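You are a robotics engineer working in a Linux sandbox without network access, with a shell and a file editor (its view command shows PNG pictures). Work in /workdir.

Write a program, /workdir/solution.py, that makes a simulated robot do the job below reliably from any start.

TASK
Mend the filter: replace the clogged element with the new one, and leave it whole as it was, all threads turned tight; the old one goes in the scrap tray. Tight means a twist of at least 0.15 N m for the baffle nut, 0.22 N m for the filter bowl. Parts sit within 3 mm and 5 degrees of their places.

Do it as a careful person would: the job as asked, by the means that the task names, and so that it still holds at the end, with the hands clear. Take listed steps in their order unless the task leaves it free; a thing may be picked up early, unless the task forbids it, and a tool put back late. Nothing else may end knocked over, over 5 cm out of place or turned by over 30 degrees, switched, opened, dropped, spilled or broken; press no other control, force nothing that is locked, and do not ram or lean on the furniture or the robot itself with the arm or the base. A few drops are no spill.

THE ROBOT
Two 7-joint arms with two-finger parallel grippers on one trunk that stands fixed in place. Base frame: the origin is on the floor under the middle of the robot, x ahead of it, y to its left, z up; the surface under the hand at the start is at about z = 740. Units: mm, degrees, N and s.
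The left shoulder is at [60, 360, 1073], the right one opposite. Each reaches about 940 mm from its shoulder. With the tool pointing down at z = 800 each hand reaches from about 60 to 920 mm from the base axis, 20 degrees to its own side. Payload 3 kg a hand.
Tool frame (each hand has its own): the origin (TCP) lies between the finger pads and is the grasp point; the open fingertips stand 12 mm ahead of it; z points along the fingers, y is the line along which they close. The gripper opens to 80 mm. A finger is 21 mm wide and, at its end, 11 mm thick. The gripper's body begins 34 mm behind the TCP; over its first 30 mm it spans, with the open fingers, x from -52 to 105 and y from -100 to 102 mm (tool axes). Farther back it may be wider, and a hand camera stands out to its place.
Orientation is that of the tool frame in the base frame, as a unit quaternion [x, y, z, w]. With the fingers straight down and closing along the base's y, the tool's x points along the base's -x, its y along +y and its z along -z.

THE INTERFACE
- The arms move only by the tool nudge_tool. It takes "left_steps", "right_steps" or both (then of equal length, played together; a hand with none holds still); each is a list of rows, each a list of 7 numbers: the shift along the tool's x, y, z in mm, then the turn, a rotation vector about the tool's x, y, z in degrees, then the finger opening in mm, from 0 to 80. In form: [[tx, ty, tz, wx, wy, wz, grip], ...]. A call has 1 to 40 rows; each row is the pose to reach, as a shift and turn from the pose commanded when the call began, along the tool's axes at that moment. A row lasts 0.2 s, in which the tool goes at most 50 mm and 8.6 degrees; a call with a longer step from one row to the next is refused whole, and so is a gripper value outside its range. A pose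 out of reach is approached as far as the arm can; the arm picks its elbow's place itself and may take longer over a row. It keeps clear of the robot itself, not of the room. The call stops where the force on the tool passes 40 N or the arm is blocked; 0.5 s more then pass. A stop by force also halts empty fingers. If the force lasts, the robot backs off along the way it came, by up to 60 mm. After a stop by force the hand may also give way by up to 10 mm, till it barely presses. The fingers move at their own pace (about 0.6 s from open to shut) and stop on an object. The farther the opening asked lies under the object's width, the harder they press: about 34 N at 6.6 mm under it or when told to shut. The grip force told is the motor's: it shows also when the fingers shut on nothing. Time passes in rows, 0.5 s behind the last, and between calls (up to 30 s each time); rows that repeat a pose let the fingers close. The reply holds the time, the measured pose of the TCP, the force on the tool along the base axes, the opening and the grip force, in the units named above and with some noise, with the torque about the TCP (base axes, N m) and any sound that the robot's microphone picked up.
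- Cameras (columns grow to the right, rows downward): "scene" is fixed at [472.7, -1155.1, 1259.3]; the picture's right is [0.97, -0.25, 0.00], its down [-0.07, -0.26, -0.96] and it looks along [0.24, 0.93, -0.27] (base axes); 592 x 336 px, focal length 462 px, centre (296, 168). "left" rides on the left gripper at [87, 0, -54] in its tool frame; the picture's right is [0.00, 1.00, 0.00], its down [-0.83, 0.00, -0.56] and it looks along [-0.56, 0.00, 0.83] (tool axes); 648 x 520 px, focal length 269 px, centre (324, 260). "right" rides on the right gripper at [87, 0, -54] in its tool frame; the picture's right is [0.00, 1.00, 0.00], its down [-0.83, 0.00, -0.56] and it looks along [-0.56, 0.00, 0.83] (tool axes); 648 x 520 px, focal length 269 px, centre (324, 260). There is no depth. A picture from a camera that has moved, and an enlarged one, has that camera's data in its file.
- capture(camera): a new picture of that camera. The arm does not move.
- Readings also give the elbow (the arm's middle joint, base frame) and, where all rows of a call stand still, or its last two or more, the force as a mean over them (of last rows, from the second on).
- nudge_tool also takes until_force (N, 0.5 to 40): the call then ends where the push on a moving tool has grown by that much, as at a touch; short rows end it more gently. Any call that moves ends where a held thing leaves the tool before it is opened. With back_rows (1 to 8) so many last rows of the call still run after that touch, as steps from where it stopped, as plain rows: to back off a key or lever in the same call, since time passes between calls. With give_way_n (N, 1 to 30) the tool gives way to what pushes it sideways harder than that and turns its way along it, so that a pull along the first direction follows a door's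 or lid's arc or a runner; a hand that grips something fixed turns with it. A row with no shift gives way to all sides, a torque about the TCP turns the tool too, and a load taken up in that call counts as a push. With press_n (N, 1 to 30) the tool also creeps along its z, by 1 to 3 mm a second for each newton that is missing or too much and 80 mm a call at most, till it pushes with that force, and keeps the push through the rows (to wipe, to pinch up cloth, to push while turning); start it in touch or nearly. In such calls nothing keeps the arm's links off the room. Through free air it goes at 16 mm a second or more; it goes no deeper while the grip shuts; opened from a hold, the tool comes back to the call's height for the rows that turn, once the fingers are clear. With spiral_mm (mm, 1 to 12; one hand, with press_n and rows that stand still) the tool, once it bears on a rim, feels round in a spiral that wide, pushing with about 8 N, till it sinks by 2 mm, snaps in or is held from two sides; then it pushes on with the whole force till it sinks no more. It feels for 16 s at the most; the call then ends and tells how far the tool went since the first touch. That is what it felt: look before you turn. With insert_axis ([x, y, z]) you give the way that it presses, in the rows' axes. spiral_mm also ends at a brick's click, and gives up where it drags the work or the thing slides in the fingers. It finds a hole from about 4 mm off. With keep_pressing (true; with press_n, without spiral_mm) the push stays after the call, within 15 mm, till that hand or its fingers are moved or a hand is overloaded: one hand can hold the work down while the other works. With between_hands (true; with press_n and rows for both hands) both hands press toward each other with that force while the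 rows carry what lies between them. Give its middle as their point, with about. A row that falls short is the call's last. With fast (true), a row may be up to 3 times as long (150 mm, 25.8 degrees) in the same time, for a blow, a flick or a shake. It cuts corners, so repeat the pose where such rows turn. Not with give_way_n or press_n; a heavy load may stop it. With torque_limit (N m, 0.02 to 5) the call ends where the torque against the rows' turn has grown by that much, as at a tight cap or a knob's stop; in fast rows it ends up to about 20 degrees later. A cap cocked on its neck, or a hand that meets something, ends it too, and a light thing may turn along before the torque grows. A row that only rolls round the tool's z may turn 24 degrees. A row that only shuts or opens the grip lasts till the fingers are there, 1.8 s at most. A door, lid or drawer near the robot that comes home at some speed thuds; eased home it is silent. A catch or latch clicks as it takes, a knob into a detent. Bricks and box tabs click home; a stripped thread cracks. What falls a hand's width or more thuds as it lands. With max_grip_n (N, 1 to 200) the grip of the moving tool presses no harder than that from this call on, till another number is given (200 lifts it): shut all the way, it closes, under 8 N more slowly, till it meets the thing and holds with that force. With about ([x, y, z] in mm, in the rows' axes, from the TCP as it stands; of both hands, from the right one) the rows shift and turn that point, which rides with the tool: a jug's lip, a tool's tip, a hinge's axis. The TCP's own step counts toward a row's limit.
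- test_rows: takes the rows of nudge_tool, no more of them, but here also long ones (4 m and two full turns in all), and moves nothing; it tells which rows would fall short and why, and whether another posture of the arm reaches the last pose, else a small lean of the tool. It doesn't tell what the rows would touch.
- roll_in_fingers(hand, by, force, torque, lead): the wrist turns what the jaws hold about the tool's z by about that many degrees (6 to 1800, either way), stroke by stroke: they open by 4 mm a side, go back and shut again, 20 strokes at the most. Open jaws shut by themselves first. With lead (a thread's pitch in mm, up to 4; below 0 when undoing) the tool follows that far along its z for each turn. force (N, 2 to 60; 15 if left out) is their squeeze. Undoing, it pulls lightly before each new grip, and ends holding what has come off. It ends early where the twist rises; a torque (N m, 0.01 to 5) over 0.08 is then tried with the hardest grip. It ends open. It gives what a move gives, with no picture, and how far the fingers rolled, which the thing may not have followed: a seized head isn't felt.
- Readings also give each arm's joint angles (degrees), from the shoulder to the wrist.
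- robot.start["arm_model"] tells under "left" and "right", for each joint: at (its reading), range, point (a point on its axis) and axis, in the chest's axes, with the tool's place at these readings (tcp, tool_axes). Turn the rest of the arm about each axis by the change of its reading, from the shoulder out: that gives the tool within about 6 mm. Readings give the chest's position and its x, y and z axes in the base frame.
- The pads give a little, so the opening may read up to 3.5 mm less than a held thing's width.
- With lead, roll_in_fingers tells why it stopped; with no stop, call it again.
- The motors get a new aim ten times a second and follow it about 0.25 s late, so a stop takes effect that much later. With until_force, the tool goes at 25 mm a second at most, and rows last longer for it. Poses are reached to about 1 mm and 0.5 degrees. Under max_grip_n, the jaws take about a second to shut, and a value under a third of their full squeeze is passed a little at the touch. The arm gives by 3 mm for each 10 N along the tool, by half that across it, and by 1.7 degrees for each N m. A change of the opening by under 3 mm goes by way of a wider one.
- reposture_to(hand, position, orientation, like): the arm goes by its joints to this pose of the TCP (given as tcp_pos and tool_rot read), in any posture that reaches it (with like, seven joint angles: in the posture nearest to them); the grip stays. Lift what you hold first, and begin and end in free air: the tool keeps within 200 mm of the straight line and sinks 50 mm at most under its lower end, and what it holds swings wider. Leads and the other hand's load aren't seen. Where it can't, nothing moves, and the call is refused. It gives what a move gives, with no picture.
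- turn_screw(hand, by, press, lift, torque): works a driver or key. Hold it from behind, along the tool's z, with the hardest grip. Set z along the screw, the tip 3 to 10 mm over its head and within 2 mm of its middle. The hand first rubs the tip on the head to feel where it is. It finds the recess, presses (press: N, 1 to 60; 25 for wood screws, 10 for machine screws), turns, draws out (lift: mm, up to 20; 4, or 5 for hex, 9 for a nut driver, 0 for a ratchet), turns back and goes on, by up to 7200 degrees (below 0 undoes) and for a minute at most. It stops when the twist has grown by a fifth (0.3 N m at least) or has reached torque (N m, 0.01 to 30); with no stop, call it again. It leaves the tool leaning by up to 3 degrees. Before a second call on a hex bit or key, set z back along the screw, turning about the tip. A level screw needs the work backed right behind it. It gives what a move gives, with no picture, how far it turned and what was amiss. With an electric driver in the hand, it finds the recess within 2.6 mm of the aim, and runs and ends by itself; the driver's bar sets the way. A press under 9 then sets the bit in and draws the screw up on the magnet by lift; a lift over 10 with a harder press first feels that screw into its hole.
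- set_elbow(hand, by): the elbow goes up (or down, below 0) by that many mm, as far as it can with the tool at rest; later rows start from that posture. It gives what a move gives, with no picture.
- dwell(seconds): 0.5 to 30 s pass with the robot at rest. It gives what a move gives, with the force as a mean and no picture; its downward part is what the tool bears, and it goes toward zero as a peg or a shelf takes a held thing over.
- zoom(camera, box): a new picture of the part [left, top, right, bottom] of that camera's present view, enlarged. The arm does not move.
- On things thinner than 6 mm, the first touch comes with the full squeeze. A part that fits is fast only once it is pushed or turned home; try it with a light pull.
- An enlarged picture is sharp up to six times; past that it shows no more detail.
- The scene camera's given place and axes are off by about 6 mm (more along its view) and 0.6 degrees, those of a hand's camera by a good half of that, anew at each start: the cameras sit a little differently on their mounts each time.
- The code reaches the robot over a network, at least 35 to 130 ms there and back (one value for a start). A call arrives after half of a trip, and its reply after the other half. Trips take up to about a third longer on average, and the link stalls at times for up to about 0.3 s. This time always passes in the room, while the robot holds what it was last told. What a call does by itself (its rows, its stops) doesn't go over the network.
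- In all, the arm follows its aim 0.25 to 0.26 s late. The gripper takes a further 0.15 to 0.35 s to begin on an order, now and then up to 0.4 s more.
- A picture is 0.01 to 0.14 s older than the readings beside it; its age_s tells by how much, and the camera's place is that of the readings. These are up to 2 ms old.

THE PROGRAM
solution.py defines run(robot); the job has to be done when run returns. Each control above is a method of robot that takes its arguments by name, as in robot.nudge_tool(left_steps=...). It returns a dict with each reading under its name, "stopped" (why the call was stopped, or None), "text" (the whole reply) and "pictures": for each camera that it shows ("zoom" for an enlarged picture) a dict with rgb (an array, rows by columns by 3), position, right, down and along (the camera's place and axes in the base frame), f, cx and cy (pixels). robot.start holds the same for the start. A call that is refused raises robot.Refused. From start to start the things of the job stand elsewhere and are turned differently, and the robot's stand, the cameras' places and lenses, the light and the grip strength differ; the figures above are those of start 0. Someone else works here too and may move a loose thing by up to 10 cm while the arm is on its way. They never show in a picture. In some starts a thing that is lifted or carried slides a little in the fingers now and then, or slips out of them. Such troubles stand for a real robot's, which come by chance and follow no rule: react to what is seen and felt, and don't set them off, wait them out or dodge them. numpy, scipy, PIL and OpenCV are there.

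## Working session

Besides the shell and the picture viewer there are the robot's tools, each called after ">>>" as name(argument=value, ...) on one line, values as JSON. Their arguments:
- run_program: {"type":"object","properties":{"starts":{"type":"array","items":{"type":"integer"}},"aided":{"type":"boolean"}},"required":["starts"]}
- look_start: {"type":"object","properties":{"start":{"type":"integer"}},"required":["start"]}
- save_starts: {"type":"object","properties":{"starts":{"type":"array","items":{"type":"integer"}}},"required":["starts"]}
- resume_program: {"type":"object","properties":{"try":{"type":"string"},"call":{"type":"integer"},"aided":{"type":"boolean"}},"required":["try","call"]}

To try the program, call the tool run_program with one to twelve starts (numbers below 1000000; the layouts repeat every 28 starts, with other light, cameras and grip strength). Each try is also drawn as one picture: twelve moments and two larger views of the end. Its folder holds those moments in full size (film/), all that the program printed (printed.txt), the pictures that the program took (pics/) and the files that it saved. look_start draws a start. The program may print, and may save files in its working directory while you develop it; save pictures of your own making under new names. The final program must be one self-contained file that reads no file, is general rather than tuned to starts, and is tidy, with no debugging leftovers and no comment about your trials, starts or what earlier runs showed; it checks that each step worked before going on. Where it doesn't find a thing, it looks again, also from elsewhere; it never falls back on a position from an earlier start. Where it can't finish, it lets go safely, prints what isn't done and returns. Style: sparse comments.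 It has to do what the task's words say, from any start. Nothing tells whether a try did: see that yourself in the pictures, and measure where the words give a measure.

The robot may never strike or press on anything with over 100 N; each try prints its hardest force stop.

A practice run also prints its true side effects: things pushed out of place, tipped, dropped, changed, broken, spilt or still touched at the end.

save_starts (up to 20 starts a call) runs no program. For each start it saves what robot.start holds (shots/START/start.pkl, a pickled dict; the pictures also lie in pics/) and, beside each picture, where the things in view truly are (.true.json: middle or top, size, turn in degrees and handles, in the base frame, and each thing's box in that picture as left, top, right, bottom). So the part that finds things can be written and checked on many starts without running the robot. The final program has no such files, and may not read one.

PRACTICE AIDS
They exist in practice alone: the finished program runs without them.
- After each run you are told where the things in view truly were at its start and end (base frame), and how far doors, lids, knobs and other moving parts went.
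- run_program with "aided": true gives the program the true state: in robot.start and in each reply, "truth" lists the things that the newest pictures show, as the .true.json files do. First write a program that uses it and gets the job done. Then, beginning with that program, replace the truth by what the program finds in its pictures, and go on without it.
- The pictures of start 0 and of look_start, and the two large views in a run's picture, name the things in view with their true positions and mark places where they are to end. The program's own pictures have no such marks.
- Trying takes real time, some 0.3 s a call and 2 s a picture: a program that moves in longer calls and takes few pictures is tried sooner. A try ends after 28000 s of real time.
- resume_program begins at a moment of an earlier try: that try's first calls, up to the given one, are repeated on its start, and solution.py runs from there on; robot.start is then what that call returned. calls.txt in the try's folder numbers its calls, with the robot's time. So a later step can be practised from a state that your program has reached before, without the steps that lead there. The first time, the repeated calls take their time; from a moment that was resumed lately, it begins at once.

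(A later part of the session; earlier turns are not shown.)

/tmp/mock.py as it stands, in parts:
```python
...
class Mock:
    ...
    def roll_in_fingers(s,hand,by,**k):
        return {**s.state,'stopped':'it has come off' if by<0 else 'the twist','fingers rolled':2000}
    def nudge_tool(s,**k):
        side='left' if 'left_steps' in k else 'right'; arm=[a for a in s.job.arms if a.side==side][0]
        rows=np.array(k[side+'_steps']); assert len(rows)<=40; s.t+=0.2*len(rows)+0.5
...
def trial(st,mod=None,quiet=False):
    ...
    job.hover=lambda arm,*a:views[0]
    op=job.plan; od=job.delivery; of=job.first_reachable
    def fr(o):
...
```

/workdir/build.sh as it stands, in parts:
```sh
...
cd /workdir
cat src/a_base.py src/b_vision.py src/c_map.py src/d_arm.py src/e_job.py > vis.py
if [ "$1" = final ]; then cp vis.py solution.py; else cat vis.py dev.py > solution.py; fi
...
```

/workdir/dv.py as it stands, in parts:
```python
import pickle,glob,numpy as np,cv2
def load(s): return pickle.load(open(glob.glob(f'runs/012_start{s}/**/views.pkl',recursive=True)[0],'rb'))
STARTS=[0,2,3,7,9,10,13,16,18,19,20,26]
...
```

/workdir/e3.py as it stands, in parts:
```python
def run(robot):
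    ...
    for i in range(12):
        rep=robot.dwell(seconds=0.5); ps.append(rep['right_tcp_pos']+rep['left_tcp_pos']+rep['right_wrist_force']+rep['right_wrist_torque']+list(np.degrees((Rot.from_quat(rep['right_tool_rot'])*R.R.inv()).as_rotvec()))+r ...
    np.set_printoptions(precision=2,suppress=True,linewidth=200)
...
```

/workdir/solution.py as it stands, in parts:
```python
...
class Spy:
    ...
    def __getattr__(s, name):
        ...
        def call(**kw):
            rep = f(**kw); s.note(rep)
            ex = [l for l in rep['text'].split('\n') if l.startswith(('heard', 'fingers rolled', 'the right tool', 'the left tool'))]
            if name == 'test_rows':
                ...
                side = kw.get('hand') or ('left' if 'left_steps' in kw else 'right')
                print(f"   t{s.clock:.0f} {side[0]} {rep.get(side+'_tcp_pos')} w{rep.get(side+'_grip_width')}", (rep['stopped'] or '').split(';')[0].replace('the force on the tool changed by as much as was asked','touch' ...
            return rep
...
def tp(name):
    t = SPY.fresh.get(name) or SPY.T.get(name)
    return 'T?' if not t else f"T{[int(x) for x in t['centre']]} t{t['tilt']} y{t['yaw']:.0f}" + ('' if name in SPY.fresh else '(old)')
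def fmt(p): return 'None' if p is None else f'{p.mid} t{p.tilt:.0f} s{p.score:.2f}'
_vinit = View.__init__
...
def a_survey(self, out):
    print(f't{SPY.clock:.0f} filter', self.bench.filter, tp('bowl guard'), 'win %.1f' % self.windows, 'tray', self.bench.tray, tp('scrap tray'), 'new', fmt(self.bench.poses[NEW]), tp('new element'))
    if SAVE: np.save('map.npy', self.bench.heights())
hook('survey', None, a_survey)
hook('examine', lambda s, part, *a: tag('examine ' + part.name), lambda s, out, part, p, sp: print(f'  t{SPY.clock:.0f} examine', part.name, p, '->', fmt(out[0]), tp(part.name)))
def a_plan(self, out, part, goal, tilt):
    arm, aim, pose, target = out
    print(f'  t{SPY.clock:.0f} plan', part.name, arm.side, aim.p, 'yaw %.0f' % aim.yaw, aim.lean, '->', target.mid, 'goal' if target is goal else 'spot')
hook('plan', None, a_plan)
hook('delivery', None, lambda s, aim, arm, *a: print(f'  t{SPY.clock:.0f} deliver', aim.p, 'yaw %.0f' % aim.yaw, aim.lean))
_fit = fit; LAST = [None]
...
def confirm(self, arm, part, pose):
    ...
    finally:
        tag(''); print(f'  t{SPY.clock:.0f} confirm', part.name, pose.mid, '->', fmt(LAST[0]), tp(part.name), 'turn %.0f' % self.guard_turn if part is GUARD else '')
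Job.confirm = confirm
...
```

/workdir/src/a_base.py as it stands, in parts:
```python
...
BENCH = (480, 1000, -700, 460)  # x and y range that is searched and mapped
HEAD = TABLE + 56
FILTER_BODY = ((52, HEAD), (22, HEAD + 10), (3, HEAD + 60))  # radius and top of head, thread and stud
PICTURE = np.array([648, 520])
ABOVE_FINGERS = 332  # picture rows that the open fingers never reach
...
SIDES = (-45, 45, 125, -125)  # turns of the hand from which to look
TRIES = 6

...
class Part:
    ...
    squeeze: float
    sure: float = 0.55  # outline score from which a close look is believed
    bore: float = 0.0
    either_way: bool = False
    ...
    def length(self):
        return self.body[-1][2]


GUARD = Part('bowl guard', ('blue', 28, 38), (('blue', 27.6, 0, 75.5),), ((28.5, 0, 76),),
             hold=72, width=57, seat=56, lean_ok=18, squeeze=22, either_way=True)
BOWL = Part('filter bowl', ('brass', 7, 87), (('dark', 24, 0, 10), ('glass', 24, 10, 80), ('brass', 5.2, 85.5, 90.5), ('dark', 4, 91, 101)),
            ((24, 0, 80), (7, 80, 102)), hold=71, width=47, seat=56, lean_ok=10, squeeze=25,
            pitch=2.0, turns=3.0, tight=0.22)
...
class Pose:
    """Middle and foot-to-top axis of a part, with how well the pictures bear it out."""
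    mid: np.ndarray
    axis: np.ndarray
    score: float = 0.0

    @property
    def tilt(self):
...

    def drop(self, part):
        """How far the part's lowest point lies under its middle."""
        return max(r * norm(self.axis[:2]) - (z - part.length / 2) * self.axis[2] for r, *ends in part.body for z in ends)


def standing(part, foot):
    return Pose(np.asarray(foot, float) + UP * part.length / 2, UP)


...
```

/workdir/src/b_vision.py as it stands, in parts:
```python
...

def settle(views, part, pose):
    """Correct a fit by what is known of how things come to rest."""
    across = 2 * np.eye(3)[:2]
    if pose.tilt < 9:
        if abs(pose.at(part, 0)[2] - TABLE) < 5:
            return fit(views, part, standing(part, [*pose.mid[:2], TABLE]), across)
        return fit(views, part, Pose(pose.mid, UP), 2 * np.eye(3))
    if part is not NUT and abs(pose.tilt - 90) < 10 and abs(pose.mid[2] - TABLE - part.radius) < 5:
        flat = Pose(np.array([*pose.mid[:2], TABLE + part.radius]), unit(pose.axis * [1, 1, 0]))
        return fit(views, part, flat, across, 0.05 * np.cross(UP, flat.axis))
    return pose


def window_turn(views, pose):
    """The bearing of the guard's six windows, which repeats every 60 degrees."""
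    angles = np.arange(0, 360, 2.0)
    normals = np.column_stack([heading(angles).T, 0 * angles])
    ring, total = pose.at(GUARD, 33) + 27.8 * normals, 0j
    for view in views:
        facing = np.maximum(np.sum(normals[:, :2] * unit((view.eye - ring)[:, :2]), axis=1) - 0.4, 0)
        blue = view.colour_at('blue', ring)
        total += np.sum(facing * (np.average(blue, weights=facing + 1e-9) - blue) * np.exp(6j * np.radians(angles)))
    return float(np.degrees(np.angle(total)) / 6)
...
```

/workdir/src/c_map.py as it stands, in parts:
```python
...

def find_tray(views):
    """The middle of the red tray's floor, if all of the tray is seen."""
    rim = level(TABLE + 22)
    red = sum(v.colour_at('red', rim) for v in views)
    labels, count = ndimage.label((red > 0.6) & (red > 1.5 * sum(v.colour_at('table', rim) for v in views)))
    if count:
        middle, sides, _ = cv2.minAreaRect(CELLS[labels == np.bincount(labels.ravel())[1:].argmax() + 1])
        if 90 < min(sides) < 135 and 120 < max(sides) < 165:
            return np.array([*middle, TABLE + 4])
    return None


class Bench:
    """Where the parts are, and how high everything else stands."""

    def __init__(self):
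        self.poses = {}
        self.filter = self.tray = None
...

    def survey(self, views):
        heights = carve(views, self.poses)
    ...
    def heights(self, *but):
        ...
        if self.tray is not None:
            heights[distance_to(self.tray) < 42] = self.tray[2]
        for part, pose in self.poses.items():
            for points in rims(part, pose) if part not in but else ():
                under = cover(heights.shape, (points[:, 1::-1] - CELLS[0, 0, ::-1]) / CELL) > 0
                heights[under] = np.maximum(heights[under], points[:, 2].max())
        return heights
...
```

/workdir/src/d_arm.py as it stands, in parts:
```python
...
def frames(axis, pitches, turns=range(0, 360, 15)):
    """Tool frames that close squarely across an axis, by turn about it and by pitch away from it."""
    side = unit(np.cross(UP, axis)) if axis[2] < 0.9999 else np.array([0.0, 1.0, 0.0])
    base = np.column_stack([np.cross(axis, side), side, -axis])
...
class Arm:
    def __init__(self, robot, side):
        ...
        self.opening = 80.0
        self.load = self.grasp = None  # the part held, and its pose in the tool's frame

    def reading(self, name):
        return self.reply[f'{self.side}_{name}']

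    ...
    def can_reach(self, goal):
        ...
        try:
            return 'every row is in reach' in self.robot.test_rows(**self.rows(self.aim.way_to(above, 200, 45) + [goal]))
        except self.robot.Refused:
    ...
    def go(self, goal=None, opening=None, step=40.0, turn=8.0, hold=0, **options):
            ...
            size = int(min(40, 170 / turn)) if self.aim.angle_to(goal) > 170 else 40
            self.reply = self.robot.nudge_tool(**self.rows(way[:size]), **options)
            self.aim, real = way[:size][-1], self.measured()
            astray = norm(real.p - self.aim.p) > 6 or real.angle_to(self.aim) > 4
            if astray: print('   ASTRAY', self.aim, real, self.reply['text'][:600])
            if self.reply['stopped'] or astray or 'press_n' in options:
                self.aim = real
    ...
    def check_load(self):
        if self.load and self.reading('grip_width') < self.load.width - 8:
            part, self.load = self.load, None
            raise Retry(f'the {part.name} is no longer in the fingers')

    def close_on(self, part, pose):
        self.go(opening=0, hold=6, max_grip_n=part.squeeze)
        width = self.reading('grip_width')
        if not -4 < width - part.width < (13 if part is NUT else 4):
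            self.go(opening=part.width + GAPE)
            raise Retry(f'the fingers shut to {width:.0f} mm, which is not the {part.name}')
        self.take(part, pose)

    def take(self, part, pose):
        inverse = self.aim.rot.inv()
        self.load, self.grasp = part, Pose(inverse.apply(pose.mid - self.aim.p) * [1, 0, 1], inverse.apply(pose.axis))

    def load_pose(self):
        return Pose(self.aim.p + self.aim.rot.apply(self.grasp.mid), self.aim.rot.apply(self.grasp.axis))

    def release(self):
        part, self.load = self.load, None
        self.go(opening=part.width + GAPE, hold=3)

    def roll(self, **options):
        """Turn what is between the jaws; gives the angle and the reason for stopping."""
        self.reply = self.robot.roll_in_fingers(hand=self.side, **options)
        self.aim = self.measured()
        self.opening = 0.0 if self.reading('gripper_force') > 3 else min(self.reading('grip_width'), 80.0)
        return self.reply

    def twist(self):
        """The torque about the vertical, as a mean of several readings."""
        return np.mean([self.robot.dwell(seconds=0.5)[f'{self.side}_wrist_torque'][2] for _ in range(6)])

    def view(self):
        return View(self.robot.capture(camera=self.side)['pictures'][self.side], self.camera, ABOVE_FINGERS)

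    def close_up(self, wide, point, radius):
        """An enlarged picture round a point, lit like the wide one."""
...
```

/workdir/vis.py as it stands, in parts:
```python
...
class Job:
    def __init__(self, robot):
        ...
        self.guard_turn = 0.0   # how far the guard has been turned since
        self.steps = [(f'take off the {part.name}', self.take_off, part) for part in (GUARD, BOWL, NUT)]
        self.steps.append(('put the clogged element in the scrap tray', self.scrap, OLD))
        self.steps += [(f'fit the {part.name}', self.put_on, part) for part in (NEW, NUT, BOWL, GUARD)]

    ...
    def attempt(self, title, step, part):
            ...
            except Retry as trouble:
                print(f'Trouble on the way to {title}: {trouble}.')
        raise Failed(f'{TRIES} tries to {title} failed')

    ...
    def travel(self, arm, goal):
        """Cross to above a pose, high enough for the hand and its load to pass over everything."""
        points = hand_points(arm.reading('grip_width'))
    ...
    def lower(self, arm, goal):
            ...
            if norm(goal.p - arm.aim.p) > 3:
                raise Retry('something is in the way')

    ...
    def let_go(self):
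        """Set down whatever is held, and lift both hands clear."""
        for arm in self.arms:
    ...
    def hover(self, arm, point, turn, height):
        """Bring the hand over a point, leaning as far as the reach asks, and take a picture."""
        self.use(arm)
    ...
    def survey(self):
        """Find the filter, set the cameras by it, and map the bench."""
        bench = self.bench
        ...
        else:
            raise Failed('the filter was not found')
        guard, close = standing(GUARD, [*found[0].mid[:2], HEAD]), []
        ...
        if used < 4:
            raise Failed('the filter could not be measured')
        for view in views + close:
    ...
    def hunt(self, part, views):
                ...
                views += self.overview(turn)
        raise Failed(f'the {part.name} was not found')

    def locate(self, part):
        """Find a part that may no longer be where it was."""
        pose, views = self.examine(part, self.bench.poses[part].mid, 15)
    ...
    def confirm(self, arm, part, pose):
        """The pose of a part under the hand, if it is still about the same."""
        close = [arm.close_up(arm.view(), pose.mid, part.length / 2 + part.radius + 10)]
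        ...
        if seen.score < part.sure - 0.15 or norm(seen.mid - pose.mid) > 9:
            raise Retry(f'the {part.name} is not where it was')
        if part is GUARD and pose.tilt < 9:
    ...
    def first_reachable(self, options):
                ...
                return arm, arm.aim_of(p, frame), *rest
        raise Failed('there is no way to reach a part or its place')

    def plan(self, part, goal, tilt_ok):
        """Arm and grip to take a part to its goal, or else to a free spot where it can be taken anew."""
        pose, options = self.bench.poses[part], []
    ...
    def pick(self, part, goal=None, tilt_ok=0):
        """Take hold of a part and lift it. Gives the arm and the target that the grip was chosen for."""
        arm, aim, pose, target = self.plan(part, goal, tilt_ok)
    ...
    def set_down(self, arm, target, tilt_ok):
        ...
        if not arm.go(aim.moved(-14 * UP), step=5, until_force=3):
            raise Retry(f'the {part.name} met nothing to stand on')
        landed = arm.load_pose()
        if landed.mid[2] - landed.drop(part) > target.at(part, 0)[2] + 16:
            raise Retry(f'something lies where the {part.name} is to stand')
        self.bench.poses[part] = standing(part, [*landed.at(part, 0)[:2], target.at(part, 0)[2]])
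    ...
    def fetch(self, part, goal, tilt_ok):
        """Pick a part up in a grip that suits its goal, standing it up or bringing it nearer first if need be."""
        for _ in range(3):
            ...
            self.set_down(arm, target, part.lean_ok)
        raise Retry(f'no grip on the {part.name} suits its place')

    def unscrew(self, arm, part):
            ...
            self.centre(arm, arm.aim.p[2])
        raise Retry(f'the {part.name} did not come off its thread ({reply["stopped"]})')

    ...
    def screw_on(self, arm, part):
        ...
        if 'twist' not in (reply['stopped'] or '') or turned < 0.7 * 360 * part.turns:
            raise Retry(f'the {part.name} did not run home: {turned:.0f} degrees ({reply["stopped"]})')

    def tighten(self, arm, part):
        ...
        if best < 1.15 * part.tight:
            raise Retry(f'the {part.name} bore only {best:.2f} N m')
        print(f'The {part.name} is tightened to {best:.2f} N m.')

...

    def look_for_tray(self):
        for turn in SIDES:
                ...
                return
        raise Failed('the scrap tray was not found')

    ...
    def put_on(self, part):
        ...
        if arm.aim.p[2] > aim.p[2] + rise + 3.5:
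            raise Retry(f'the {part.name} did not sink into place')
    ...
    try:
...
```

View /tmp/o.png

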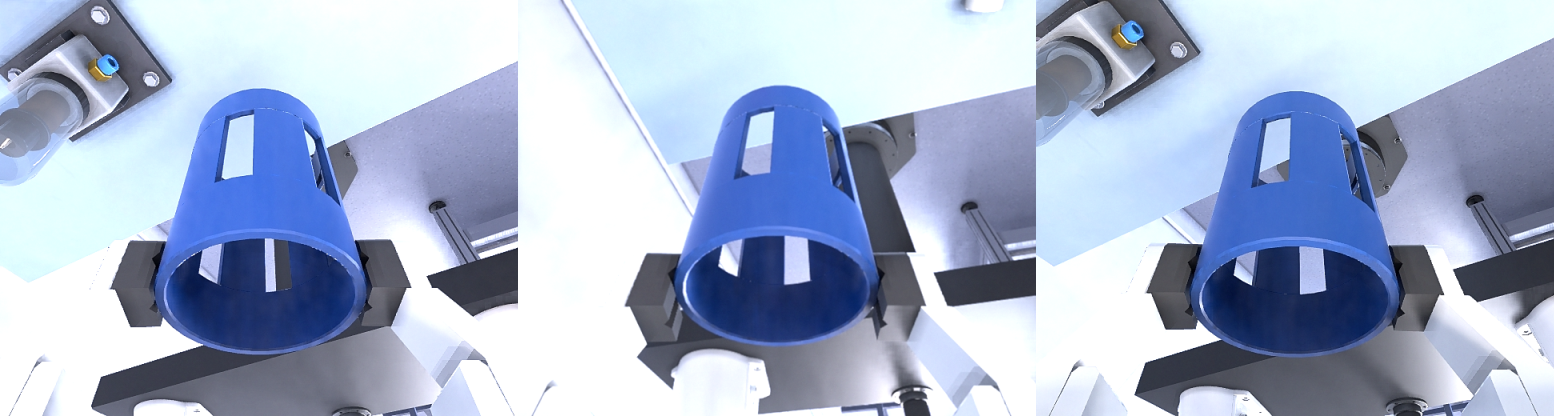

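```bash
cd /workdir && cp -r src src_v1 && python3 - <<'E'
def sub(path, pairs):
    s=open(path).read()
    for a,b in pairs:
        assert s.count(a)==1,(path,a,s.count(a))
        s=s.replace(a,b)
    open(path,'w').write(s)
def between(path,a,b,new):
    s=open(path).read(); i=s.index(a); j=s.index(b,i) if b else len(s)
    open(path,'w').write(s[:i]+new+s[j:])

sub('src/a_base.py',[
("TRIES = 6","TRIES = 8"),
("    sure: float = 0.55  # outline score from which a close look is believed\n","    sure: float = 0.7  # outline score from which a close look is believed\n"),
("""        return self.body[-1][2]
""","""        return self.body[-1][2]

    def drop(self, rise):
        \"\"\"How far its lowest point lies under its middle, given the upward share of its axis.\"\"\"
        flat = np.sqrt(np.maximum(1 - rise ** 2, 0))
        return np.max([r * flat - (z - self.length / 2) * rise for r, *ends in self.body for z in ends], axis=0)
"""),
("lean_ok=18, squeeze=22, either_way=True)","lean_ok=18, squeeze=22, sure=0.6, either_way=True)"),
("    score: float = 0.0\n","    score: float = 0.0\n    turn: float = 0.0  # about its axis, since the start\n"),
("""    def drop(self, part):
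        \"\"\"How far the part's lowest point lies under its middle.\"\"\"
        return max(r * norm(self.axis[:2]) - (z - part.length / 2) * self.axis[2] for r, *ends in part.body for z in ends)
""","""    def lowest(self, part):
        return self.mid[2] - part.drop(self.axis[2])
"""),
("""def standing(part, foot):
    return Pose(np.asarray(foot, float) + UP * part.length / 2, UP)
""","""def standing(part, foot, turn=0.0):
    return Pose(np.asarray(foot, float) + UP * part.length / 2, UP, turn=turn)
"""),
])

between('src/b_vision.py',"def settle(","def window_turn",'''def settle(views, part, pose):
    """Correct a fit by what is known of how things come to rest."""
    across, on_table = 2 * np.eye(3)[:2], abs(pose.lowest(part) - TABLE) < 5
    if abs(pose.axis[2]) > 0.988:
        axis, shifts, tilts = UP * np.sign(pose.axis[2]), across if on_table else 2 * np.eye(3), ()
    elif on_table and abs(pose.tilt - 90) < 10 and part is not NUT:
        axis = unit(pose.axis * [1, 1, 0])
        shifts, tilts = across, 0.05 * np.cross(UP, axis)
    else:
        return pose
    height = TABLE + part.drop(axis[2]) if on_table else pose.mid[2]
    return fit(views, part, Pose(np.array([*pose.mid[:2], height]), axis), shifts, tilts)


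def scrutinise(views, part, guess):
    """Fit a pose to close views. It is scored by the best two of them, each allowed its own small error."""
    pose = fit_free(views, part, guess, 3.0, 0.08)
    scores = sorted(fit([view], part, pose, view.axes[:2], rounds=6).score for view in views)
    return replace(settle(views, part, pose), score=float(np.mean(scores[-2:])))


''')

between('src/c_map.py',"def find_tray","class Bench",'''def find_tray(views):
    """The corners of the red tray, if all of it is seen."""
    rim = level(TABLE + 22)
    red = sum(v.colour_at('red', rim) for v in views)
    labels, count = ndimage.label((red > 0.6) & (red > 1.5 * sum(v.colour_at('table', rim) for v in views)))
    if count:
        box = cv2.minAreaRect(CELLS[labels == np.bincount(labels.ravel())[1:].argmax() + 1])
        if 90 < min(box[1]) < 135 and 120 < max(box[1]) < 165:
            return cv2.boxPoints(box)
    return None


def cells_under(points):
    return cover(CELLS.shape[:2], (points[:, 1::-1] - CELLS[0, 0, ::-1]) / CELL) > 0


''')
sub('src/c_map.py',[
("""    def survey(self, views):""","""    def in_tray(self, part):
        pose = self.poses[part]
        inset = cv2.pointPolygonTest(self.tray, pose.mid[:2].tolist(), True)
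        return inset > 12 and pose.lowest(part) < TRAY_FLOOR + 10

    def landing(self, part, pose):
        \"\"\"Where to look first for a part that slipped from this pose.\"\"\"
        if norm(pose.mid[:2] - self.filter) < 30:
            return replace(self.seated(part), turn=pose.turn)
        return standing(part, [*pose.at(part, 0)[:2], TABLE], pose.turn)

    def survey(self, views):"""),
("""            heights[distance_to(self.tray) < 42] = self.tray[2]
""","""            heights[cells_under(self.tray)] = TRAY_RIM
            heights[cells_under(0.72 * self.tray + 0.28 * self.tray.mean(axis=0))] = TRAY_FLOOR
"""),
("""                under = cover(heights.shape, (points[:, 1::-1] - CELLS[0, 0, ::-1]) / CELL) > 0
""","""                under = cells_under(points)
"""),
])
sub('src/a_base.py',[("HEAD = TABLE + 56\n","HEAD = TABLE + 56\nTRAY_FLOOR, TRAY_RIM = TABLE + 4, TABLE + 31\n")])

sub('src/d_arm.py',[
("if axis[2] < 0.9999 else","if abs(axis[2]) < 0.9999 else"),
("""        self.load = self.grasp = None  # the part held, and its pose in the tool's frame
""","""        self.load = self.grasp = None  # the part held, and its pose in the tool's frame
        self.slipped = None
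        self.heard = ''
"""),
("""            if astray: print('   ASTRAY', self.aim, real, self.reply['text'][:600])
""",""),
("""            self.aim, real = way[:size][-1], self.measured()
""","""            self.heard += str(self.reply.get('heard') or '')
            self.aim, real = way[:size][-1], self.measured()
"""),
("""            part, self.load = self.load, None
            raise Retry(f'the {part.name} is no longer in the fingers')
""","""            self.slipped, self.load = self.load, None
            raise Retry(f'the {self.slipped.name} slipped from the fingers')
"""),
])
between('src/d_arm.py',"    def close_on","    def roll",'''    def close_on(self, part, pose):
        self.go(opening=0, hold=6, max_grip_n=part.squeeze)
        width = self.reading('grip_width')
        if not -4 < width - part.width < (14 if part is NUT else 4):
            self.go(opening=part.width + GAPE, hold=3)
            raise Retry(f'the fingers shut to {width:.0f} mm, which is not the {part.name}')
        inverse = self.aim.rot.inv()
        self.load = part
        self.grasp = Pose(inverse.apply(pose.mid - self.aim.p) * [1, 0, 1], inverse.apply(pose.axis),
                          turn=pose.turn - self.aim.yaw)

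    def load_pose(self):
        rot = self.aim.rot
        return Pose(self.aim.p + rot.apply(self.grasp.mid), rot.apply(self.grasp.axis), turn=self.grasp.turn + self.aim.yaw)

    def load_is_down(self, height):
        """Whether the load reaches down to a height, if need be by having slid in the fingers."""
        pose = self.load_pose()
        if pose.lowest(self.load) > height:
            seen = fit([self.view(None)], self.load, pose, [6 * UP, self.aim.rot.apply([0, 1.5, 0])], rounds=12)
            slide = pose.mid[2] - seen.mid[2]
            if seen.score > 0.25 and 2 < slide < 22:
                self.grasp.mid -= self.aim.rot.inv().apply(slide * UP)
        return self.load_pose().lowest(self.load) <= height

    def press(self, force, **options):
        self.go(hold=3, press_n=force, insert_axis=self.aim.rot.inv().apply(-UP).tolist(), **options)

    def release(self):
        part, self.load = self.load, None
        self.go(opening=max(part.width, self.reading('grip_width')) + GAPE, hold=3)
        self.aim = self.measured()

''')
sub('src/d_arm.py',[
("""    def view(self):
        return View(self.robot.capture(camera=self.side)['pictures'][self.side], self.camera, ABOVE_FINGERS)""",
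"""    def view(self, rows=ABOVE_FINGERS):
        return View(self.robot.capture(camera=self.side)['pictures'][self.side], self.camera, rows)"""),
])
E
cat > src/e_job.py <<'E'


# ---------------------------------------------------------------- the job

def tilt_cost(tilt, limit):
    return 0.15 * abs(tilt) + 2 * (tilt / max(limit, 1)) ** 2


def tilt_allowed(part, tilt):
    """The tilt at which a part may be let go; one that is upside down can only be laid on its side."""
    return part.lean_ok if tilt < 135 else 90


class Job:
    def __init__(self, robot):
        self.robot = robot
        self.arms = [Arm(robot, 'right'), Arm(robot, 'left')]
        self.bench = Bench()
        self.windows = 0.0  # bearing of the guard's windows as found
        self.bad_yaws = []  # turns of the hand at which a pick has failed in this step
        self.steps = [('find the filter and the new element', self.survey, None)]
        self.steps += [(f'take off the {part.name}', self.take_off, part) for part in (GUARD, BOWL, NUT)]
        self.steps.append(('put the clogged element in the scrap tray', self.scrap, OLD))
        self.steps += [(f'fit the {part.name}', self.put_on, part) for part in (NEW, NUT, BOWL, GUARD)]
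        self.steps.append(('see that the clogged element is still in the tray', self.check_scrap, OLD))

    def do(self):
        while self.steps:
            self.attempt(*self.steps[0])
            print(f'Done: {self.steps.pop(0)[0]}.')

    def attempt(self, title, step, part):
        self.bad_yaws = []
        for count in range(TRIES):
            try:
                if count:
                    self.let_go()
                if count and part:
                    self.locate(part)
                return step(part)
            except Retry as trouble:
                print(f'Trouble on the way to {title}: {trouble}.')
        raise Failed(f'{TRIES} tries to {title} failed')

    def finish(self):
        for _ in range(3):
            try:
                self.let_go()
                return self.use(None)
            except (Failed, Retry, self.robot.Refused) as trouble:
                print(f'Trouble in clearing the hands: {trouble}.')

    # ------------------------------------------------------------ getting about

    def nearest(self, point):
        return min(self.arms, key=lambda arm: norm(arm.shoulder[:2] - point[:2]) + 30 * arm.sign)

    def travel(self, arm, goal):
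        """Cross to above a pose, high enough for the hand and its load to pass over everything."""
        points = hand_points(arm.reading('grip_width'))
        if arm.load:
            points = np.vstack([points, *rims(arm.load, arm.grasp)])
        tops, height = swell(self.bench.heights(arm.load), 16), TABLE
        for aim in [arm.aim] + arm.aim.way_to(goal, 10, 5):
            offsets = aim.rot.apply(points)
            height = max(height, np.max(tops[cell_of(aim.p + offsets)] - offsets[:, 2]) + 6)
        if height > arm.aim.p[2] + 1:
            arm.go(arm.aim.at_least(height))
        arm.go(goal.at_least(height), hold=1)

    def lower(self, arm, goal):
        if norm(goal.p - arm.aim.p) > 0.5 and arm.go(goal, step=10, until_force=4):
            if norm(goal.p - arm.aim.p) > 3:
                raise Retry('something is in the way')

    def use(self, arm):
        """Bring the other hand out of this one's way."""
        for other in self.arms:
            home = Aim(np.array([470.0, 400.0 * other.sign, 1080.0]), 0.0, np.zeros(2))
            if other is not arm and norm(other.aim.p - home.p) > 30:
                other.go(other.aim.at_least(TABLE + 220))
                self.travel(other, home)

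    def let_go(self):
        """Set down whatever is held, and lift both hands clear."""
        for arm in self.arms:
            if arm.slipped:
                self.bench.poses[arm.slipped] = self.bench.landing(arm.slipped, arm.load_pose())
                arm.slipped = None
            if arm.load:
                arm.go(arm.aim.moved(30 * UP), step=10)
                spot = self.bench.free_spot(arm.load, arm.shoulder)
                self.set_down(arm, spot, tilt_allowed(arm.load, arm.load_pose().tilt))
            if arm.opening < arm.reading('grip_width') - 3 and arm.reading('grip_width') > 8:
                arm.go(opening=arm.reading('grip_width') + GAPE, hold=3)
            if arm.aim.p[2] < TABLE + 200:
                arm.go(arm.aim.at_least(TABLE + 200), step=15)

    # ------------------------------------------------------------ looking

    def hover(self, arm, point, turn, height):
        """Bring the hand over a point, leaning as far as the reach asks, and take a picture."""
        self.use(arm)
        yaw = arm.middle_yaw(point) - turn * arm.sign
        out = unit((point - arm.shoulder)[:2])
        for lean in range(0, 55, 5):
            aim = Aim(np.array([*(point[:2] - out * np.tan(np.radians(lean)) * (height - point[2])), height]),
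                      yaw, out * lean)
            if arm.strain(aim.p, aim.rot.as_matrix()) < 2 + lean / 8:
                break
        if arm.opening < 80:
            arm.go(arm.aim.at_least(TABLE + 180), opening=arm.opening)
        arm.opening = 80.0
        self.travel(arm, aim)
        return arm.view()

    def circle(self, arm, point, radius, height):
        """Wide and enlarged pictures of one place from three sides."""
        wide, close = [], []
        for turn in (-100, 0, 100):
            wide.append(self.hover(arm, point, turn, height))
            close.append(arm.close_up(wide[-1], point, radius))
        return wide, close

    def overview(self, turn):
        y = -60 if self.bench.filter is None else self.bench.filter[1]
        stations = ((self.arms[1], 680, y + 190), (self.arms[0], 680, y - 370), (self.arms[0], 690, y - 130))
        return [self.hover(arm, np.array([x, y, TABLE]), turn, TABLE + 300) for arm, x, y in stations]

    def survey(self, _):
        """Find the filter, set the cameras by it, and map the bench."""
        bench = self.bench
        views = [View(self.robot.start['pictures'][arm.side], arm.camera, ABOVE_FINGERS) for arm in self.arms]
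        for turn in SIDES:
            views += self.overview(turn)
            found = search(views, GUARD, (560, -450, HEAD), (920, 350, HEAD + 70))
            found = [pose for pose in found if pose.score > 0.3 and pose.tilt < 12]
            if found:
                break
        else:
            raise Failed('the filter was not found')
        guard, close = standing(GUARD, [*found[0].mid[:2], HEAD]), []
        main = self.nearest(guard.mid)
        for arm in sorted(self.arms, key=lambda arm: arm is main):
            wide, enlarged = self.circle(arm, guard.mid, 68, TABLE + 210)
            views, close = views + wide, close + enlarged
        place, used = calibrate(close, guard)
        if used < 4:
            raise Retry('the filter could not be measured')
        for view in views + close:
            view.aim()
        bench.filter = place[:2]
        bench.poses = {part: bench.seated(part) for part in (OLD, NUT, BOWL, GUARD)}
        self.windows = window_turn(close, bench.poses[GUARD])
        bench.survey(views)
        bench.tray = find_tray(views)
        bench.poses[NEW] = self.hunt(NEW, views)
        bench.survey(views)

    def examine(self, part, guess, views):
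        """Look closely at one place and give the likeliest pose there. The wide pictures are added to views."""
        point, size = guess.mid, part.length / 2 + part.radius + 15
        wide, close = self.circle(self.nearest(point), point, size, max(TABLE + 170, point[2] + part.length / 2 + 70))
        views += wide
        guesses = search(close, part, np.maximum(point - size, [0, -9999, TABLE]), point + size)[:2] + [guess]
        return best_first(scrutinise(close, part, guess) for guess in guesses)[0]

    def hunt(self, part, views, examined=()):
        """Search the whole bench, from more sides and with less certainty if need be."""
        examined, places = list(examined), []
        for count in range(len(SIDES) + 1):
            views += self.overview(SIDES[count - 1]) if count else []
            guesses = search(views, part, (530, -560, TABLE), (980, 400, TABLE + 20 + part.length))
            for guess in [guess for guess in guesses if guess.score > 0.3]:
                if all(norm(guess.mid - place) > 20 for place in places):
                    places.append(guess.mid)
                    examined = best_first(examined + [self.examine(part, guess, views)])
                    if examined[0].score > part.sure:
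                        break
            if examined and examined[0].score > part.sure - 0.04 * count:
                return examined[0]
        raise Failed(f'the {part.name} was not found')

    def locate(self, part):
        """Find a part that may no longer be where it was."""
        last, views = self.bench.poses[part], []
        pose = self.examine(part, last, views)
        if pose.score < part.sure:
            pose = self.hunt(part, views, [pose])
        fall = pose.mid - last.mid if last.tilt < 45 else last.axis
        if part is GUARD and pose.tilt > 45 and pose.axis[:2] @ fall[:2] < 0:
            pose.axis = -pose.axis  # its ends look alike; a thing topples away from its foot
        self.bench.poses[part] = replace(pose, turn=last.turn)

    def confirm(self, arm, part, pose):
        """The pose of a part under the hand, if it is still about the same."""
        close = [arm.close_up(arm.view(), pose.mid, part.length / 2 + part.radius + 10)]
        seen = fit(close, part, pose, 3 * np.eye(3)[:2])
        if seen.score < part.sure - 0.3 or norm(seen.mid - pose.mid) > 9:
            raise Retry(f'the {part.name} is not where it was')
        upright_guard = part is GUARD and pose.tilt < 9
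        turned = wrap(window_turn(close, seen) - self.windows - pose.turn, 60) if upright_guard else 0
        return replace(pose, mid=seen.mid, turn=pose.turn + turned)

    def look_for_tray(self):
        tray = self.bench.tray
        for count, turn in enumerate(SIDES):
            if tray is not None:
                middle = np.array([*tray.mean(axis=0), TABLE])
                self.bench.tray = find_tray([self.hover(self.nearest(middle), middle, turn, TABLE + 250)])
            if self.bench.tray is None and (count or tray is None):
                self.bench.tray = find_tray(self.overview(turn))
            if self.bench.tray is not None:
                return
        raise Failed('the scrap tray was not found')

    # ------------------------------------------------------------ choosing how to hold things

    def holds(self, arm, part, pose, pitches, turns=np.arange(0, 360, 15), grasp=None):
        """Tool places, frames and costs for holding a part at this pose, by turn and pitch."""
        frame = frames(pose.axis, pitches, turns)
        if grasp is None:
            p = np.broadcast_to(pose.at(part, part.hold), frame.shape[:-1]).copy()
            tips = 12 * abs(frame[..., 2, 2]) + 10.5 * abs(frame[..., 2, 0])
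            p[..., 2] = np.maximum(p[..., 2], pose.lowest(part) + tips + 2.5)
        else:
            p = pose.mid - frame @ grasp.mid
            p[..., 2] += part.drop(frame[..., 2, :] @ grasp.axis) - part.length / 2
        cost = arm.strain(p, frame) + np.where(abs(frame[..., 2, 1]) < 0.3, 0, np.inf)
        able = np.isfinite(cost)
        points = p[able][:, None] + hand_points(min(part.width + GAPE, 80)) @ np.swapaxes(frame[able], 1, 2)
        cost[able] += self.bench.crowding(points, part, pose)
        cost[able] += 0.5 * self.bench.crowding(points - 0.5 * STANDOFF * frame[able][:, None, :, 2], part, pose)
        return p, frame, cost

    def first_reachable(self, options):
        for cost, arm, aim, *rest in sorted(options, key=lambda option: option[0])[:25]:
            if np.isfinite(cost):
                self.use(arm)
                if arm.can_reach(aim):
                    return arm, aim, *rest
        raise Failed('there is no way to reach a part or its place')

    def plan(self, part, goal, tilt_ok):
        """Arm and grip to take a part to its goal, or else to a free spot where it can be taken anew."""
        pose, options = self.bench.poses[part], []
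        ends = [pose] + [Pose(pose.mid, -pose.axis)] * (part in (OLD, NEW) and pose.tilt > 60)
        screwed = part.pitch and self.bench.on_filter(part)
        left = abs(PITCHES[:, None] - PITCHES)
        for arm in self.arms:
            spot = self.bench.free_spot(part, arm.shoulder)
            targets = [(spot, tilt_allowed(part, pose.tilt), 20 if goal else 0)] + [(goal, tilt_ok, 0)] * bool(goal)
            for target, tilt, detour in targets:
                placing = self.holds(arm, part, target, PITCHES)[2].min(axis=0)
                placing = np.where(left <= tilt, placing + tilt_cost(left, tilt), np.inf).min(axis=1)
                placing += detour + 0.1 * abs(PITCHES) + 2 * (PITCHES != 0) + (arm is not self.nearest(self.bench.filter))
                placing[abs(PITCHES) > (0 if screwed else 30 if tilt == 0 else 180)] = np.inf
                for end in ends:
                    p, frame, cost = self.holds(arm, part, end, PITCHES)
                    cost += placing
                    for i in zip(*np.unravel_index(np.argsort(cost, axis=None)[:60], cost.shape)):
                        aim = arm.aim_of(p[i], frame[i])
                        failures = sum(abs(wrap(aim.yaw - yaw)) < 25 for yaw in self.bad_yaws)
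                        options.append((cost[i] + 0.004 * abs(aim.yaw - arm.aim.yaw) + 5 * failures, arm, aim, end, target))
        return self.first_reachable(options)

    def delivery(self, arm, target, tilt_ok):
        """The tool pose that brings the load to a target, upright within tilt_ok. The guard keeps its turn."""
        pitch = np.degrees(np.arctan2(arm.grasp.axis[0], -arm.grasp.axis[2]))
        tilts = np.arange(-(tilt_ok // 3), tilt_ok // 3 + 1) * 3.0
        turns = np.arange(-180, 180, 60 if arm.load is GUARD else 15)
        p, frame, cost = self.holds(arm, arm.load, target, pitch + tilts, turns - arm.grasp.turn, arm.grasp)
        cost += tilt_cost(tilts, tilt_ok) + 0.03 * abs(turns[:, None]) * (arm.load is GUARD)
        aims = {i: arm.aim_of(p[i], frame[i]) for i in np.ndindex(cost.shape)}
        return self.first_reachable([(cost[i] + 0.01 * abs(aim.yaw - arm.aim.yaw), arm, aim) for i, aim in aims.items()])[1]

    # ------------------------------------------------------------ handling

    def pick(self, part, goal=None, tilt_ok=0):
        """Take hold of a part and lift it. Gives the arm and the target that the grip was chosen for."""
        arm, aim, pose, target = self.plan(part, goal, tilt_ok)
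        fitted = self.bench.on_filter(part)
        self.bad_yaws.append(aim.yaw)
        arm.opening = min(part.width + GAPE + 10 * (part is NUT and pose.tilt > 20), 80.0)
        self.travel(arm, aim.back(STANDOFF))
        self.lower(arm, aim.back(STANDOFF))
        seen = self.confirm(arm, part, pose)
        if fitted:
            seen.mid = pose.mid
        aim, self.bench.poses[part] = aim.moved(seen.mid - pose.mid), seen
        arm.go(aim.back(STANDOFF - 15), step=15)
        self.lower(arm, aim)
        arm.close_on(part, seen)
        self.bad_yaws.pop()
        if part.pitch and fitted:
            self.unscrew(arm, part)
        arm.go(arm.aim.moved(15 * UP), step=4)
        return arm, target

    def set_down(self, arm, target, tilt_ok):
        part, aim, floor = arm.load, self.delivery(arm, target, tilt_ok), target.lowest(arm.load)
        self.travel(arm, aim)
        if not arm.go(aim.moved(-14 * UP), step=5, until_force=3):
            raise Retry(f'the {part.name} met nothing to stand on')
        if not arm.load_is_down(floor + 11):
            self.bench.fixed[distance_to(target.mid) < 40] = arm.load_pose().lowest(part)
            raise Retry(f'something lies where the {part.name} is to stand')
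        landed = arm.load_pose()
        self.bench.poses[part] = standing(part, [*landed.at(part, 0)[:2], floor], landed.turn)
        self.withdraw(arm)
        self.bench.poses[part] = self.confirm(arm, part, self.bench.poses[part])

    def withdraw(self, arm):
        if arm.load:
            arm.release()
        arm.go(arm.aim.moved(10 * UP), step=5)
        arm.go(arm.aim.back(STANDOFF - 5), step=20, hold=1)

    def fetch(self, part, goal, tilt_ok):
        """Pick a part up in a grip that suits its goal, standing it up or bringing it nearer first if need be."""
        for _ in range(3):
            arm, target = self.pick(part, goal, tilt_ok)
            if target is goal:
                return arm
            self.set_down(arm, target, tilt_allowed(part, self.bench.poses[part].tilt))
        raise Retry(f'no grip on the {part.name} suits its place')

    def centre(self, arm, height, yaw=None):
        aim = Aim(np.array([*self.bench.filter, height]), arm.aim.yaw if yaw is None else yaw, np.zeros(2))
        arm.go(aim, step=5, hold=1)

    def unscrew(self, arm, part):
        arm.load = None
        for _ in range(6):
            reply = arm.roll(by=-1440, force=30, lead=-part.pitch)
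            if 'come off' in (reply['stopped'] or ''):
                arm.load = part
                arm.go(opening=0, max_grip_n=part.squeeze)
                return
            if reply['stopped']:
                break
            self.centre(arm, arm.aim.p[2])
        raise Retry(f'the {part.name} did not come off its thread ({reply["stopped"]})')

    def screw_on(self, arm, part):
        turned = 0.0
        for _ in range(6):
            reply = arm.roll(by=1800, force=15, lead=part.pitch, torque=1.5 * part.tight)
            turned += abs(reply['fingers rolled'])
            if reply['stopped']:
                break
            self.centre(arm, arm.aim.p[2])
        if 'twist' not in (reply['stopped'] or '') or turned < 0.7 * 360 * part.turns:
            raise Retry(f'the {part.name} did not run home: {turned:.0f} degrees ({reply["stopped"]})')

    def tighten(self, arm, part):
        """Twist in small steps with the hardest grip till the wrist reads well over the torque asked for."""
        for _ in range(3):
            self.centre(arm, TABLE + part.seat + part.hold, arm.middle_yaw(arm.aim.p) + 40)
            rest, twists, best = arm.twist(), [0.0], 0.0
            arm.go(opening=0, hold=6, max_grip_n=200)
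            while len(twists) < 18 and best < part.tight + 0.1:
                arm.go(replace(arm.aim, yaw=arm.aim.yaw - 3 / part.pitch), turn=1, hold=1, torque_limit=2)
                twists.append(arm.twist() - rest)
                best = max(best, np.mean(twists[-2:]))
            arm.go(opening=part.width + GAPE, hold=3)
            if best > 1.25 * part.tight:
                return print(f'The {part.name} is tightened to {best:.2f} N m.')
        raise Retry(f'the {part.name} bore only {best:.2f} N m')

    # ------------------------------------------------------------ the steps

    def take_off(self, part):
        arm, spot = self.pick(part)
        self.set_down(arm, spot, tilt_allowed(part, self.bench.poses[part].tilt))

    def scrap(self, part):
        for _ in range(3):
            self.look_for_tray()
            if self.bench.in_tray(part):
                return
            goal = standing(part, [*self.bench.tray.mean(axis=0), TRAY_FLOOR])
            self.set_down(self.fetch(part, goal, 30), goal, 30)
        raise Retry(f'the {part.name} is not in the tray')

    def check_scrap(self, part):
        self.locate(part)
        self.scrap(part)

    def put_on(self, part):
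        seat = self.bench.seated(part)
        rise = part.pitch * part.turns
        entry = seat.lowest(part) + rise
        arm = self.fetch(part, seat, 0)
        aim = self.delivery(arm, seat, 0)
        self.travel(arm, aim)
        arm.heard = ''
        arm.go(aim.moved(-6 * UP), step=4, until_force=4)
        if arm.load_is_down(entry + 2):
            arm.press(8)
        else:
            arm.press(10, spiral_mm=5)
        if not arm.load_is_down(entry + 3.5):
            raise Retry(f'the {part.name} did not sink into place')
        self.bench.poses[part] = standing(part, [*self.bench.filter, entry])
        if part.pitch:
            arm.release()
            self.centre(arm, entry + part.hold)
            self.screw_on(arm, part)
            self.tighten(arm, part)
        self.bench.poses[part] = seat
        self.withdraw(arm)
        seen = self.confirm(arm, part, seat)
        if part is GUARD and ('snap' not in arm.heard or abs(seen.turn) > 4):
            raise Retry(f'the {part.name} did not snap in as it was')


def run(robot):
    job = Job(robot)
    try:
        job.do()
    except (Failed, robot.Refused) as trouble:
        print(f'Stopped: {trouble}. Not done: {"; ".join(title for title, _, _ in job.steps)}.')
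    job.finish()
E
cat > dev.py <<'E'


# ================= development harness
import pickle, traceback, time as _time, zlib
np.set_printoptions(precision=1, suppress=True, linewidth=220)
LOG = []; _print = print
def print(*a, **k):
    LOG.append(' '.join(str(x) for x in a))
class Spy:
    def __init__(s, r):
        s.r, s.start, s.Refused = r, r.start, r.Refused
        s.T = {}; s.fresh = {}; s.clock = 0; s.note(r.start); s.n = 0
        s.rng = np.random.default_rng(zlib.crc32(repr((r.start['left_tcp_pos'], r.start['right_tcp_pos'], SEED)).encode()))
        s.budget = None; s.used = set()
    def note(s, rep):
        s.clock = rep.get('clock', s.clock)
        if rep.get('pictures') and rep.get('truth') is not None:
            s.fresh = {t['name']: t for t in rep['truth']}; s.T.update(s.fresh)
    def inject(s, f, kw):
        side = 'left' if 'left_steps' in kw else 'right'; arm = [a for a in JOB[0].arms if a.side == side][0]
        title = JOB[0].steps[0][0] if JOB[0].steps else ''
        if not arm.load or 'press_n' in kw: return None
        if title not in s.used:
            s.used.add(title); s.budget = s.rng.uniform(5, 400) if s.rng.random() < SLIP.get(arm.load.name, 0) else None
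        if s.budget is None: return None
        rows = kw[side + '_steps']; P = np.vstack([[0, 0, 0], np.array(rows)[:, :3]]); d = np.cumsum(np.linalg.norm(np.diff(P, axis=0), axis=1))
        if d[-1] < s.budget: s.budget -= d[-1]; return None
        k = int(np.searchsorted(d, s.budget)); s.budget = None; w = min(80, arm.load.width + 14)
        new = rows[:k] + [r[:6] + [w] for r in (rows[k:] + rows[-1:] * 2)[:3]]
        f(**{side + '_steps': new}); rep = f(**{side + '_steps': [[0] * 7] * 5}); rep = dict(rep); rep['stopped'] = 'INJECTED SLIP'
        return rep
    def __getattr__(s, name):
        f = getattr(s.r, name)
        def call(**kw):
            rep = (name == 'nudge_tool' and SLIP and s.inject(f, kw)) or f(**kw); s.note(rep); s.n += 1
            ex = [l for l in rep['text'].split('\n') if l.startswith(('heard', 'fingers rolled', 'the right tool', 'the left tool'))]
            if name == 'test_rows':
                if 'every row is in reach' not in rep: print('   test:', rep['text'][:120])
            elif rep.get('stopped') or ex:
                side = kw.get('hand') or ('left' if 'left_steps' in kw else 'right')
                print(f"   t{s.clock:.0f} {side[0]} {rep.get(side+'_tcp_pos')} w{rep.get(side+'_grip_width')}", (rep['stopped'] or '').split(';')[0].replace('the force on the tool changed by as much as was asked','touch').replace('stopped in ','').replace(f' ({side} hand)','')[:100], [e.replace(f'the {side} tool went since the first touch','went') for e in ex] or '')
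            return rep
        return call
SPY = None; SAVED = []; TAG = ['']
def tp(name):
    t = SPY.fresh.get(name) or SPY.T.get(name)
    return 'T?' if not t else f"T{[int(x) for x in t['centre']]} t{t['tilt']} y{t['yaw']:.0f}" + ('' if name in SPY.fresh else '(old)')
def fmt(p): return 'None' if p is None else f'{p.mid} t{p.tilt:.0f} s{p.score:.2f}'
_vinit = View.__init__
def vinit(self, pic, camera, rows=None, level=None):
    _vinit(self, pic, camera, rows, level)
    if SAVE and TAG[0]:
        SAVED.append(dict(tag=TAG[0], pic={**pic, 'rgb': cv2.imencode('.jpg', pic['rgb'], [cv2.IMWRITE_JPEG_QUALITY, 98, cv2.IMWRITE_JPEG_SAMPLING_FACTOR, cv2.IMWRITE_JPEG_SAMPLING_FACTOR_444])[1]}, rows=rows, level=level, cam=(camera.cast, camera.shift, camera.turn), truth=dict(SPY.fresh), clock=SPY.clock,
                          arms={a.side: (a.aim.p, a.aim.rot.as_matrix(), a.reading('grip_width'), a.grasp and (a.grasp.mid.copy(), a.grasp.axis)) for a in JOB[0].arms}))
View.__init__ = vinit
JOB = []
def hook(name, before=None, after=None, cls=Job):
    f = getattr(cls, name)
    def g(self, *a, **k):
        old = TAG[0]
        if before: before(self, *a)
        try:
            out = f(self, *a, **k)
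        finally:
            TAG[0] = old
        if after: after(self, out, *a)
        return out
    setattr(cls, name, g)
def tag(t): TAG[0] = t
def a_survey(self, out, _):
    print(f't{SPY.clock:.0f} filter', self.bench.filter, tp('bowl guard'), 'win %.1f' % self.windows, 'tray', None if self.bench.tray is None else self.bench.tray.mean(0), tp('scrap tray'))
hook('survey', None, a_survey)
hook('hunt', lambda s, part, *a: tag('hunt ' + part.name))
hook('look_for_tray', lambda s: tag('tray scrap tray'), lambda s, out: print(f'  t{SPY.clock:.0f} tray', s.bench.tray.mean(0), np.linalg.norm(np.diff(s.bench.tray[:3], axis=0), axis=1), tp('scrap tray')))
hook('examine', lambda s, part, *a: tag('examine ' + part.name), lambda s, out, part, p, v: print(f'  t{SPY.clock:.0f} examine', part.name, fmt(p), '->', fmt(out), tp(part.name)))
hook('locate', None, lambda s, out, part: print(f'  t{SPY.clock:.0f} LOCATED', part.name, fmt(s.bench.poses[part]), 'axis', (100 * s.bench.poses[part].axis).round(), tp(part.name)))
def a_plan(self, out, part, goal, tilt):
    arm, aim, pose, target = out
    print(f'  t{SPY.clock:.0f} #{SPY.n} plan', part.name, arm.side, aim.p, 'yaw %.0f' % aim.yaw, aim.lean, '->', target.mid, 'goal' if target is goal else 'spot')
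hook('plan', None, a_plan)
hook('delivery', None, lambda s, aim, arm, *a: print(f'  t{SPY.clock:.0f} deliver', aim.p, 'yaw %.0f' % aim.yaw, aim.lean))
TW = []
hook('twist', None, lambda s, out: TW.append(int(100 * out)), Arm)
hook('tighten', lambda *a: TW.clear(), lambda s, out, arm, part: print('  twists', TW))
_fit = fit; LAST = [None]
def fit(*a, **k):
    LAST[0] = _fit(*a, **k); return LAST[0]
def b_down(self, h): LAST[0] = None; tag('down ' + self.load.name); self.before = self.load_pose()
hook('load_is_down', b_down, lambda s, out, h: LAST[0] and print(f'  t{SPY.clock:.0f} down?', out, s.load.name, s.before.mid, 'seen', fmt(LAST[0]), tp(s.load.name)), Arm)
_confirm = Job.confirm
def confirm(self, arm, part, pose):
    tag('confirm ' + part.name); out = None
    try:
        out = _confirm(self, arm, part, pose); return out
    finally:
        tag(''); print(f'  t{SPY.clock:.0f} confirm', part.name, pose.mid, '->', fmt(LAST[0]), tp(part.name), 'turn %.0f' % out.turn if part is GUARD and out else '')
Job.confirm = confirm
_init = Job.__init__
def init(self, robot):
    _init(self, robot); JOB.append(self)
Job.__init__ = init
_run = run
def run(robot):
    global SPY
    SPY = Spy(robot)
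    try:
        _run(SPY)
    except Exception:
        print(traceback.format_exc())
    print('END t', SPY.clock, 'cpu', _time.process_time())
    open('log.txt', 'w').write('\n'.join(LOG) + '\n')
    if SAVE: pickle.dump(SAVED, open('views.pkl', 'wb'))
SAVE = True; SEED = 0
SLIP = {p.name: 0.6 for p in (GUARD, BOWL, NUT, OLD, NEW)}
E
./build.sh; cat /tmp/mock.py
```

```text
1181 vis.py
from common import *
import vis, pickle
class Mock:
    class Refused(Exception): pass
    def __init__(s,st):
        s.start=dict(pickle.load(open(f'/workdir/shots/{st}/start.pkl','rb'))); s.state={k:v for k,v in s.start.items() if k!='pictures'}; s.state['stopped']=None; s.job=None; s.t=0
    def test_rows(s,**k): return {'every row is in reach':1}
    def dwell(s,seconds): 
        s.n=getattr(s,'n',0)+1
        return {**s.state,'left_wrist_torque':[0,0,s.n*0.02],'right_wrist_torque':[0,0,s.n*0.02]}
    def roll_in_fingers(s,hand,by,**k):
        return {**s.state,'stopped':'it has come off' if by<0 else 'the twist','fingers rolled':2000}
    def nudge_tool(s,**k):
        side='left' if 'left_steps' in k else 'right'; arm=[a for a in s.job.arms if a.side==side][0]
        rows=np.array(k[side+'_steps']); assert len(rows)<=40; s.t+=0.2*len(rows)+0.5
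        prev=np.vstack([np.zeros(7),rows[:-1]])
        assert np.linalg.norm(rows[:,:3]-prev[:,:3],axis=1).max()<50
        assert np.degrees((Rot.from_rotvec(prev[:,3:6],degrees=True).inv()*Rot.from_rotvec(rows[:,3:6],degrees=True)).magnitude()).max()<8.6
        r=rows[-1]; p=arm.aim.p+arm.aim.rot.apply(r[:3]); R=arm.aim.rot*Rot.from_rotvec(r[3:6],degrees=True)
        st=dict(s.state); st['stopped']=None
        if k.get('until_force')==3: p=p+14*UP; st['stopped']='touch'
        y,l=yaw_and_lean(R); y=arm.middle_yaw(p)+wrap(y-arm.middle_yaw(p))
        st[side+'_tcp_pos']=p; st[side+'_tool_rot']=R.as_quat(); st[side+'_joint angles']=[0]*6+[arm.sign*(y-bearing(p-arm.shoulder))]
        st[side+'_grip_width']=r[6] if r[6]>0 else s.part.width; st[side+'_gripper_force']=0 if r[6]>0 else 20
        s.state=st; return st
def trial(st,mod=None,quiet=False):
    T,P,allv,views=prep(st); r=Mock(st); job=Job(r); r.job=job; b=job.bench
    n=T['new element']; c=np.array(n['centre'])
    b.filter=P[:2]; b.poses={p:b.seated(p) for p in (OLD,NUT,BOWL,GUARD)}
    b.poses[NEW]=settle(views,NEW,search(views,NEW,[c[0]-30,c[1]-30,740],c+30)[0]); b.survey(views); b.tray=find_tray(views)
    if mod: mod(job)
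    job.survey=lambda:None
    job.confirm=lambda arm,part,pose:pose
    job.hover=lambda arm,*a:views[0]
    op=job.plan; od=job.delivery; of=job.first_reachable
    def fr(o):
        job.c=min(x[0] for x in o); return of(o)
    def plan(part,g,t):
        r.part=part; t0=time.time(); o=op(part,g,t); a=o[1]
        if not quiet or part is NEW or part is OLD: print('  plan',part.name[:7],o[0].side,a.p.round(),round(a.yaw),a.lean.round(),'->',o[3].mid.round(),'c%.1f'%job.c,'%.1fs'%(time.time()-t0))
        return o
    def dl(arm,*a):
        o=od(arm,*a)
        if not quiet or r.part is NEW or r.part is OLD: print('       put',o.p.round(),round(o.yaw),o.lean.round(),'c%.1f'%job.c)
        return o
    job.plan=plan; job.delivery=dl; job.first_reachable=fr
    print('start',st,'new',c,n['tilt']); vis.print=lambda *a:None if a[0].startswith(('Done','The')) else print(*a)
    job.do(); job.let_go(); print('  time',round(r.t))
if __name__=='__main__':
    for k,st in enumerate(map(int,sys.argv[1:])): trial(st,quiet=k>0)
```

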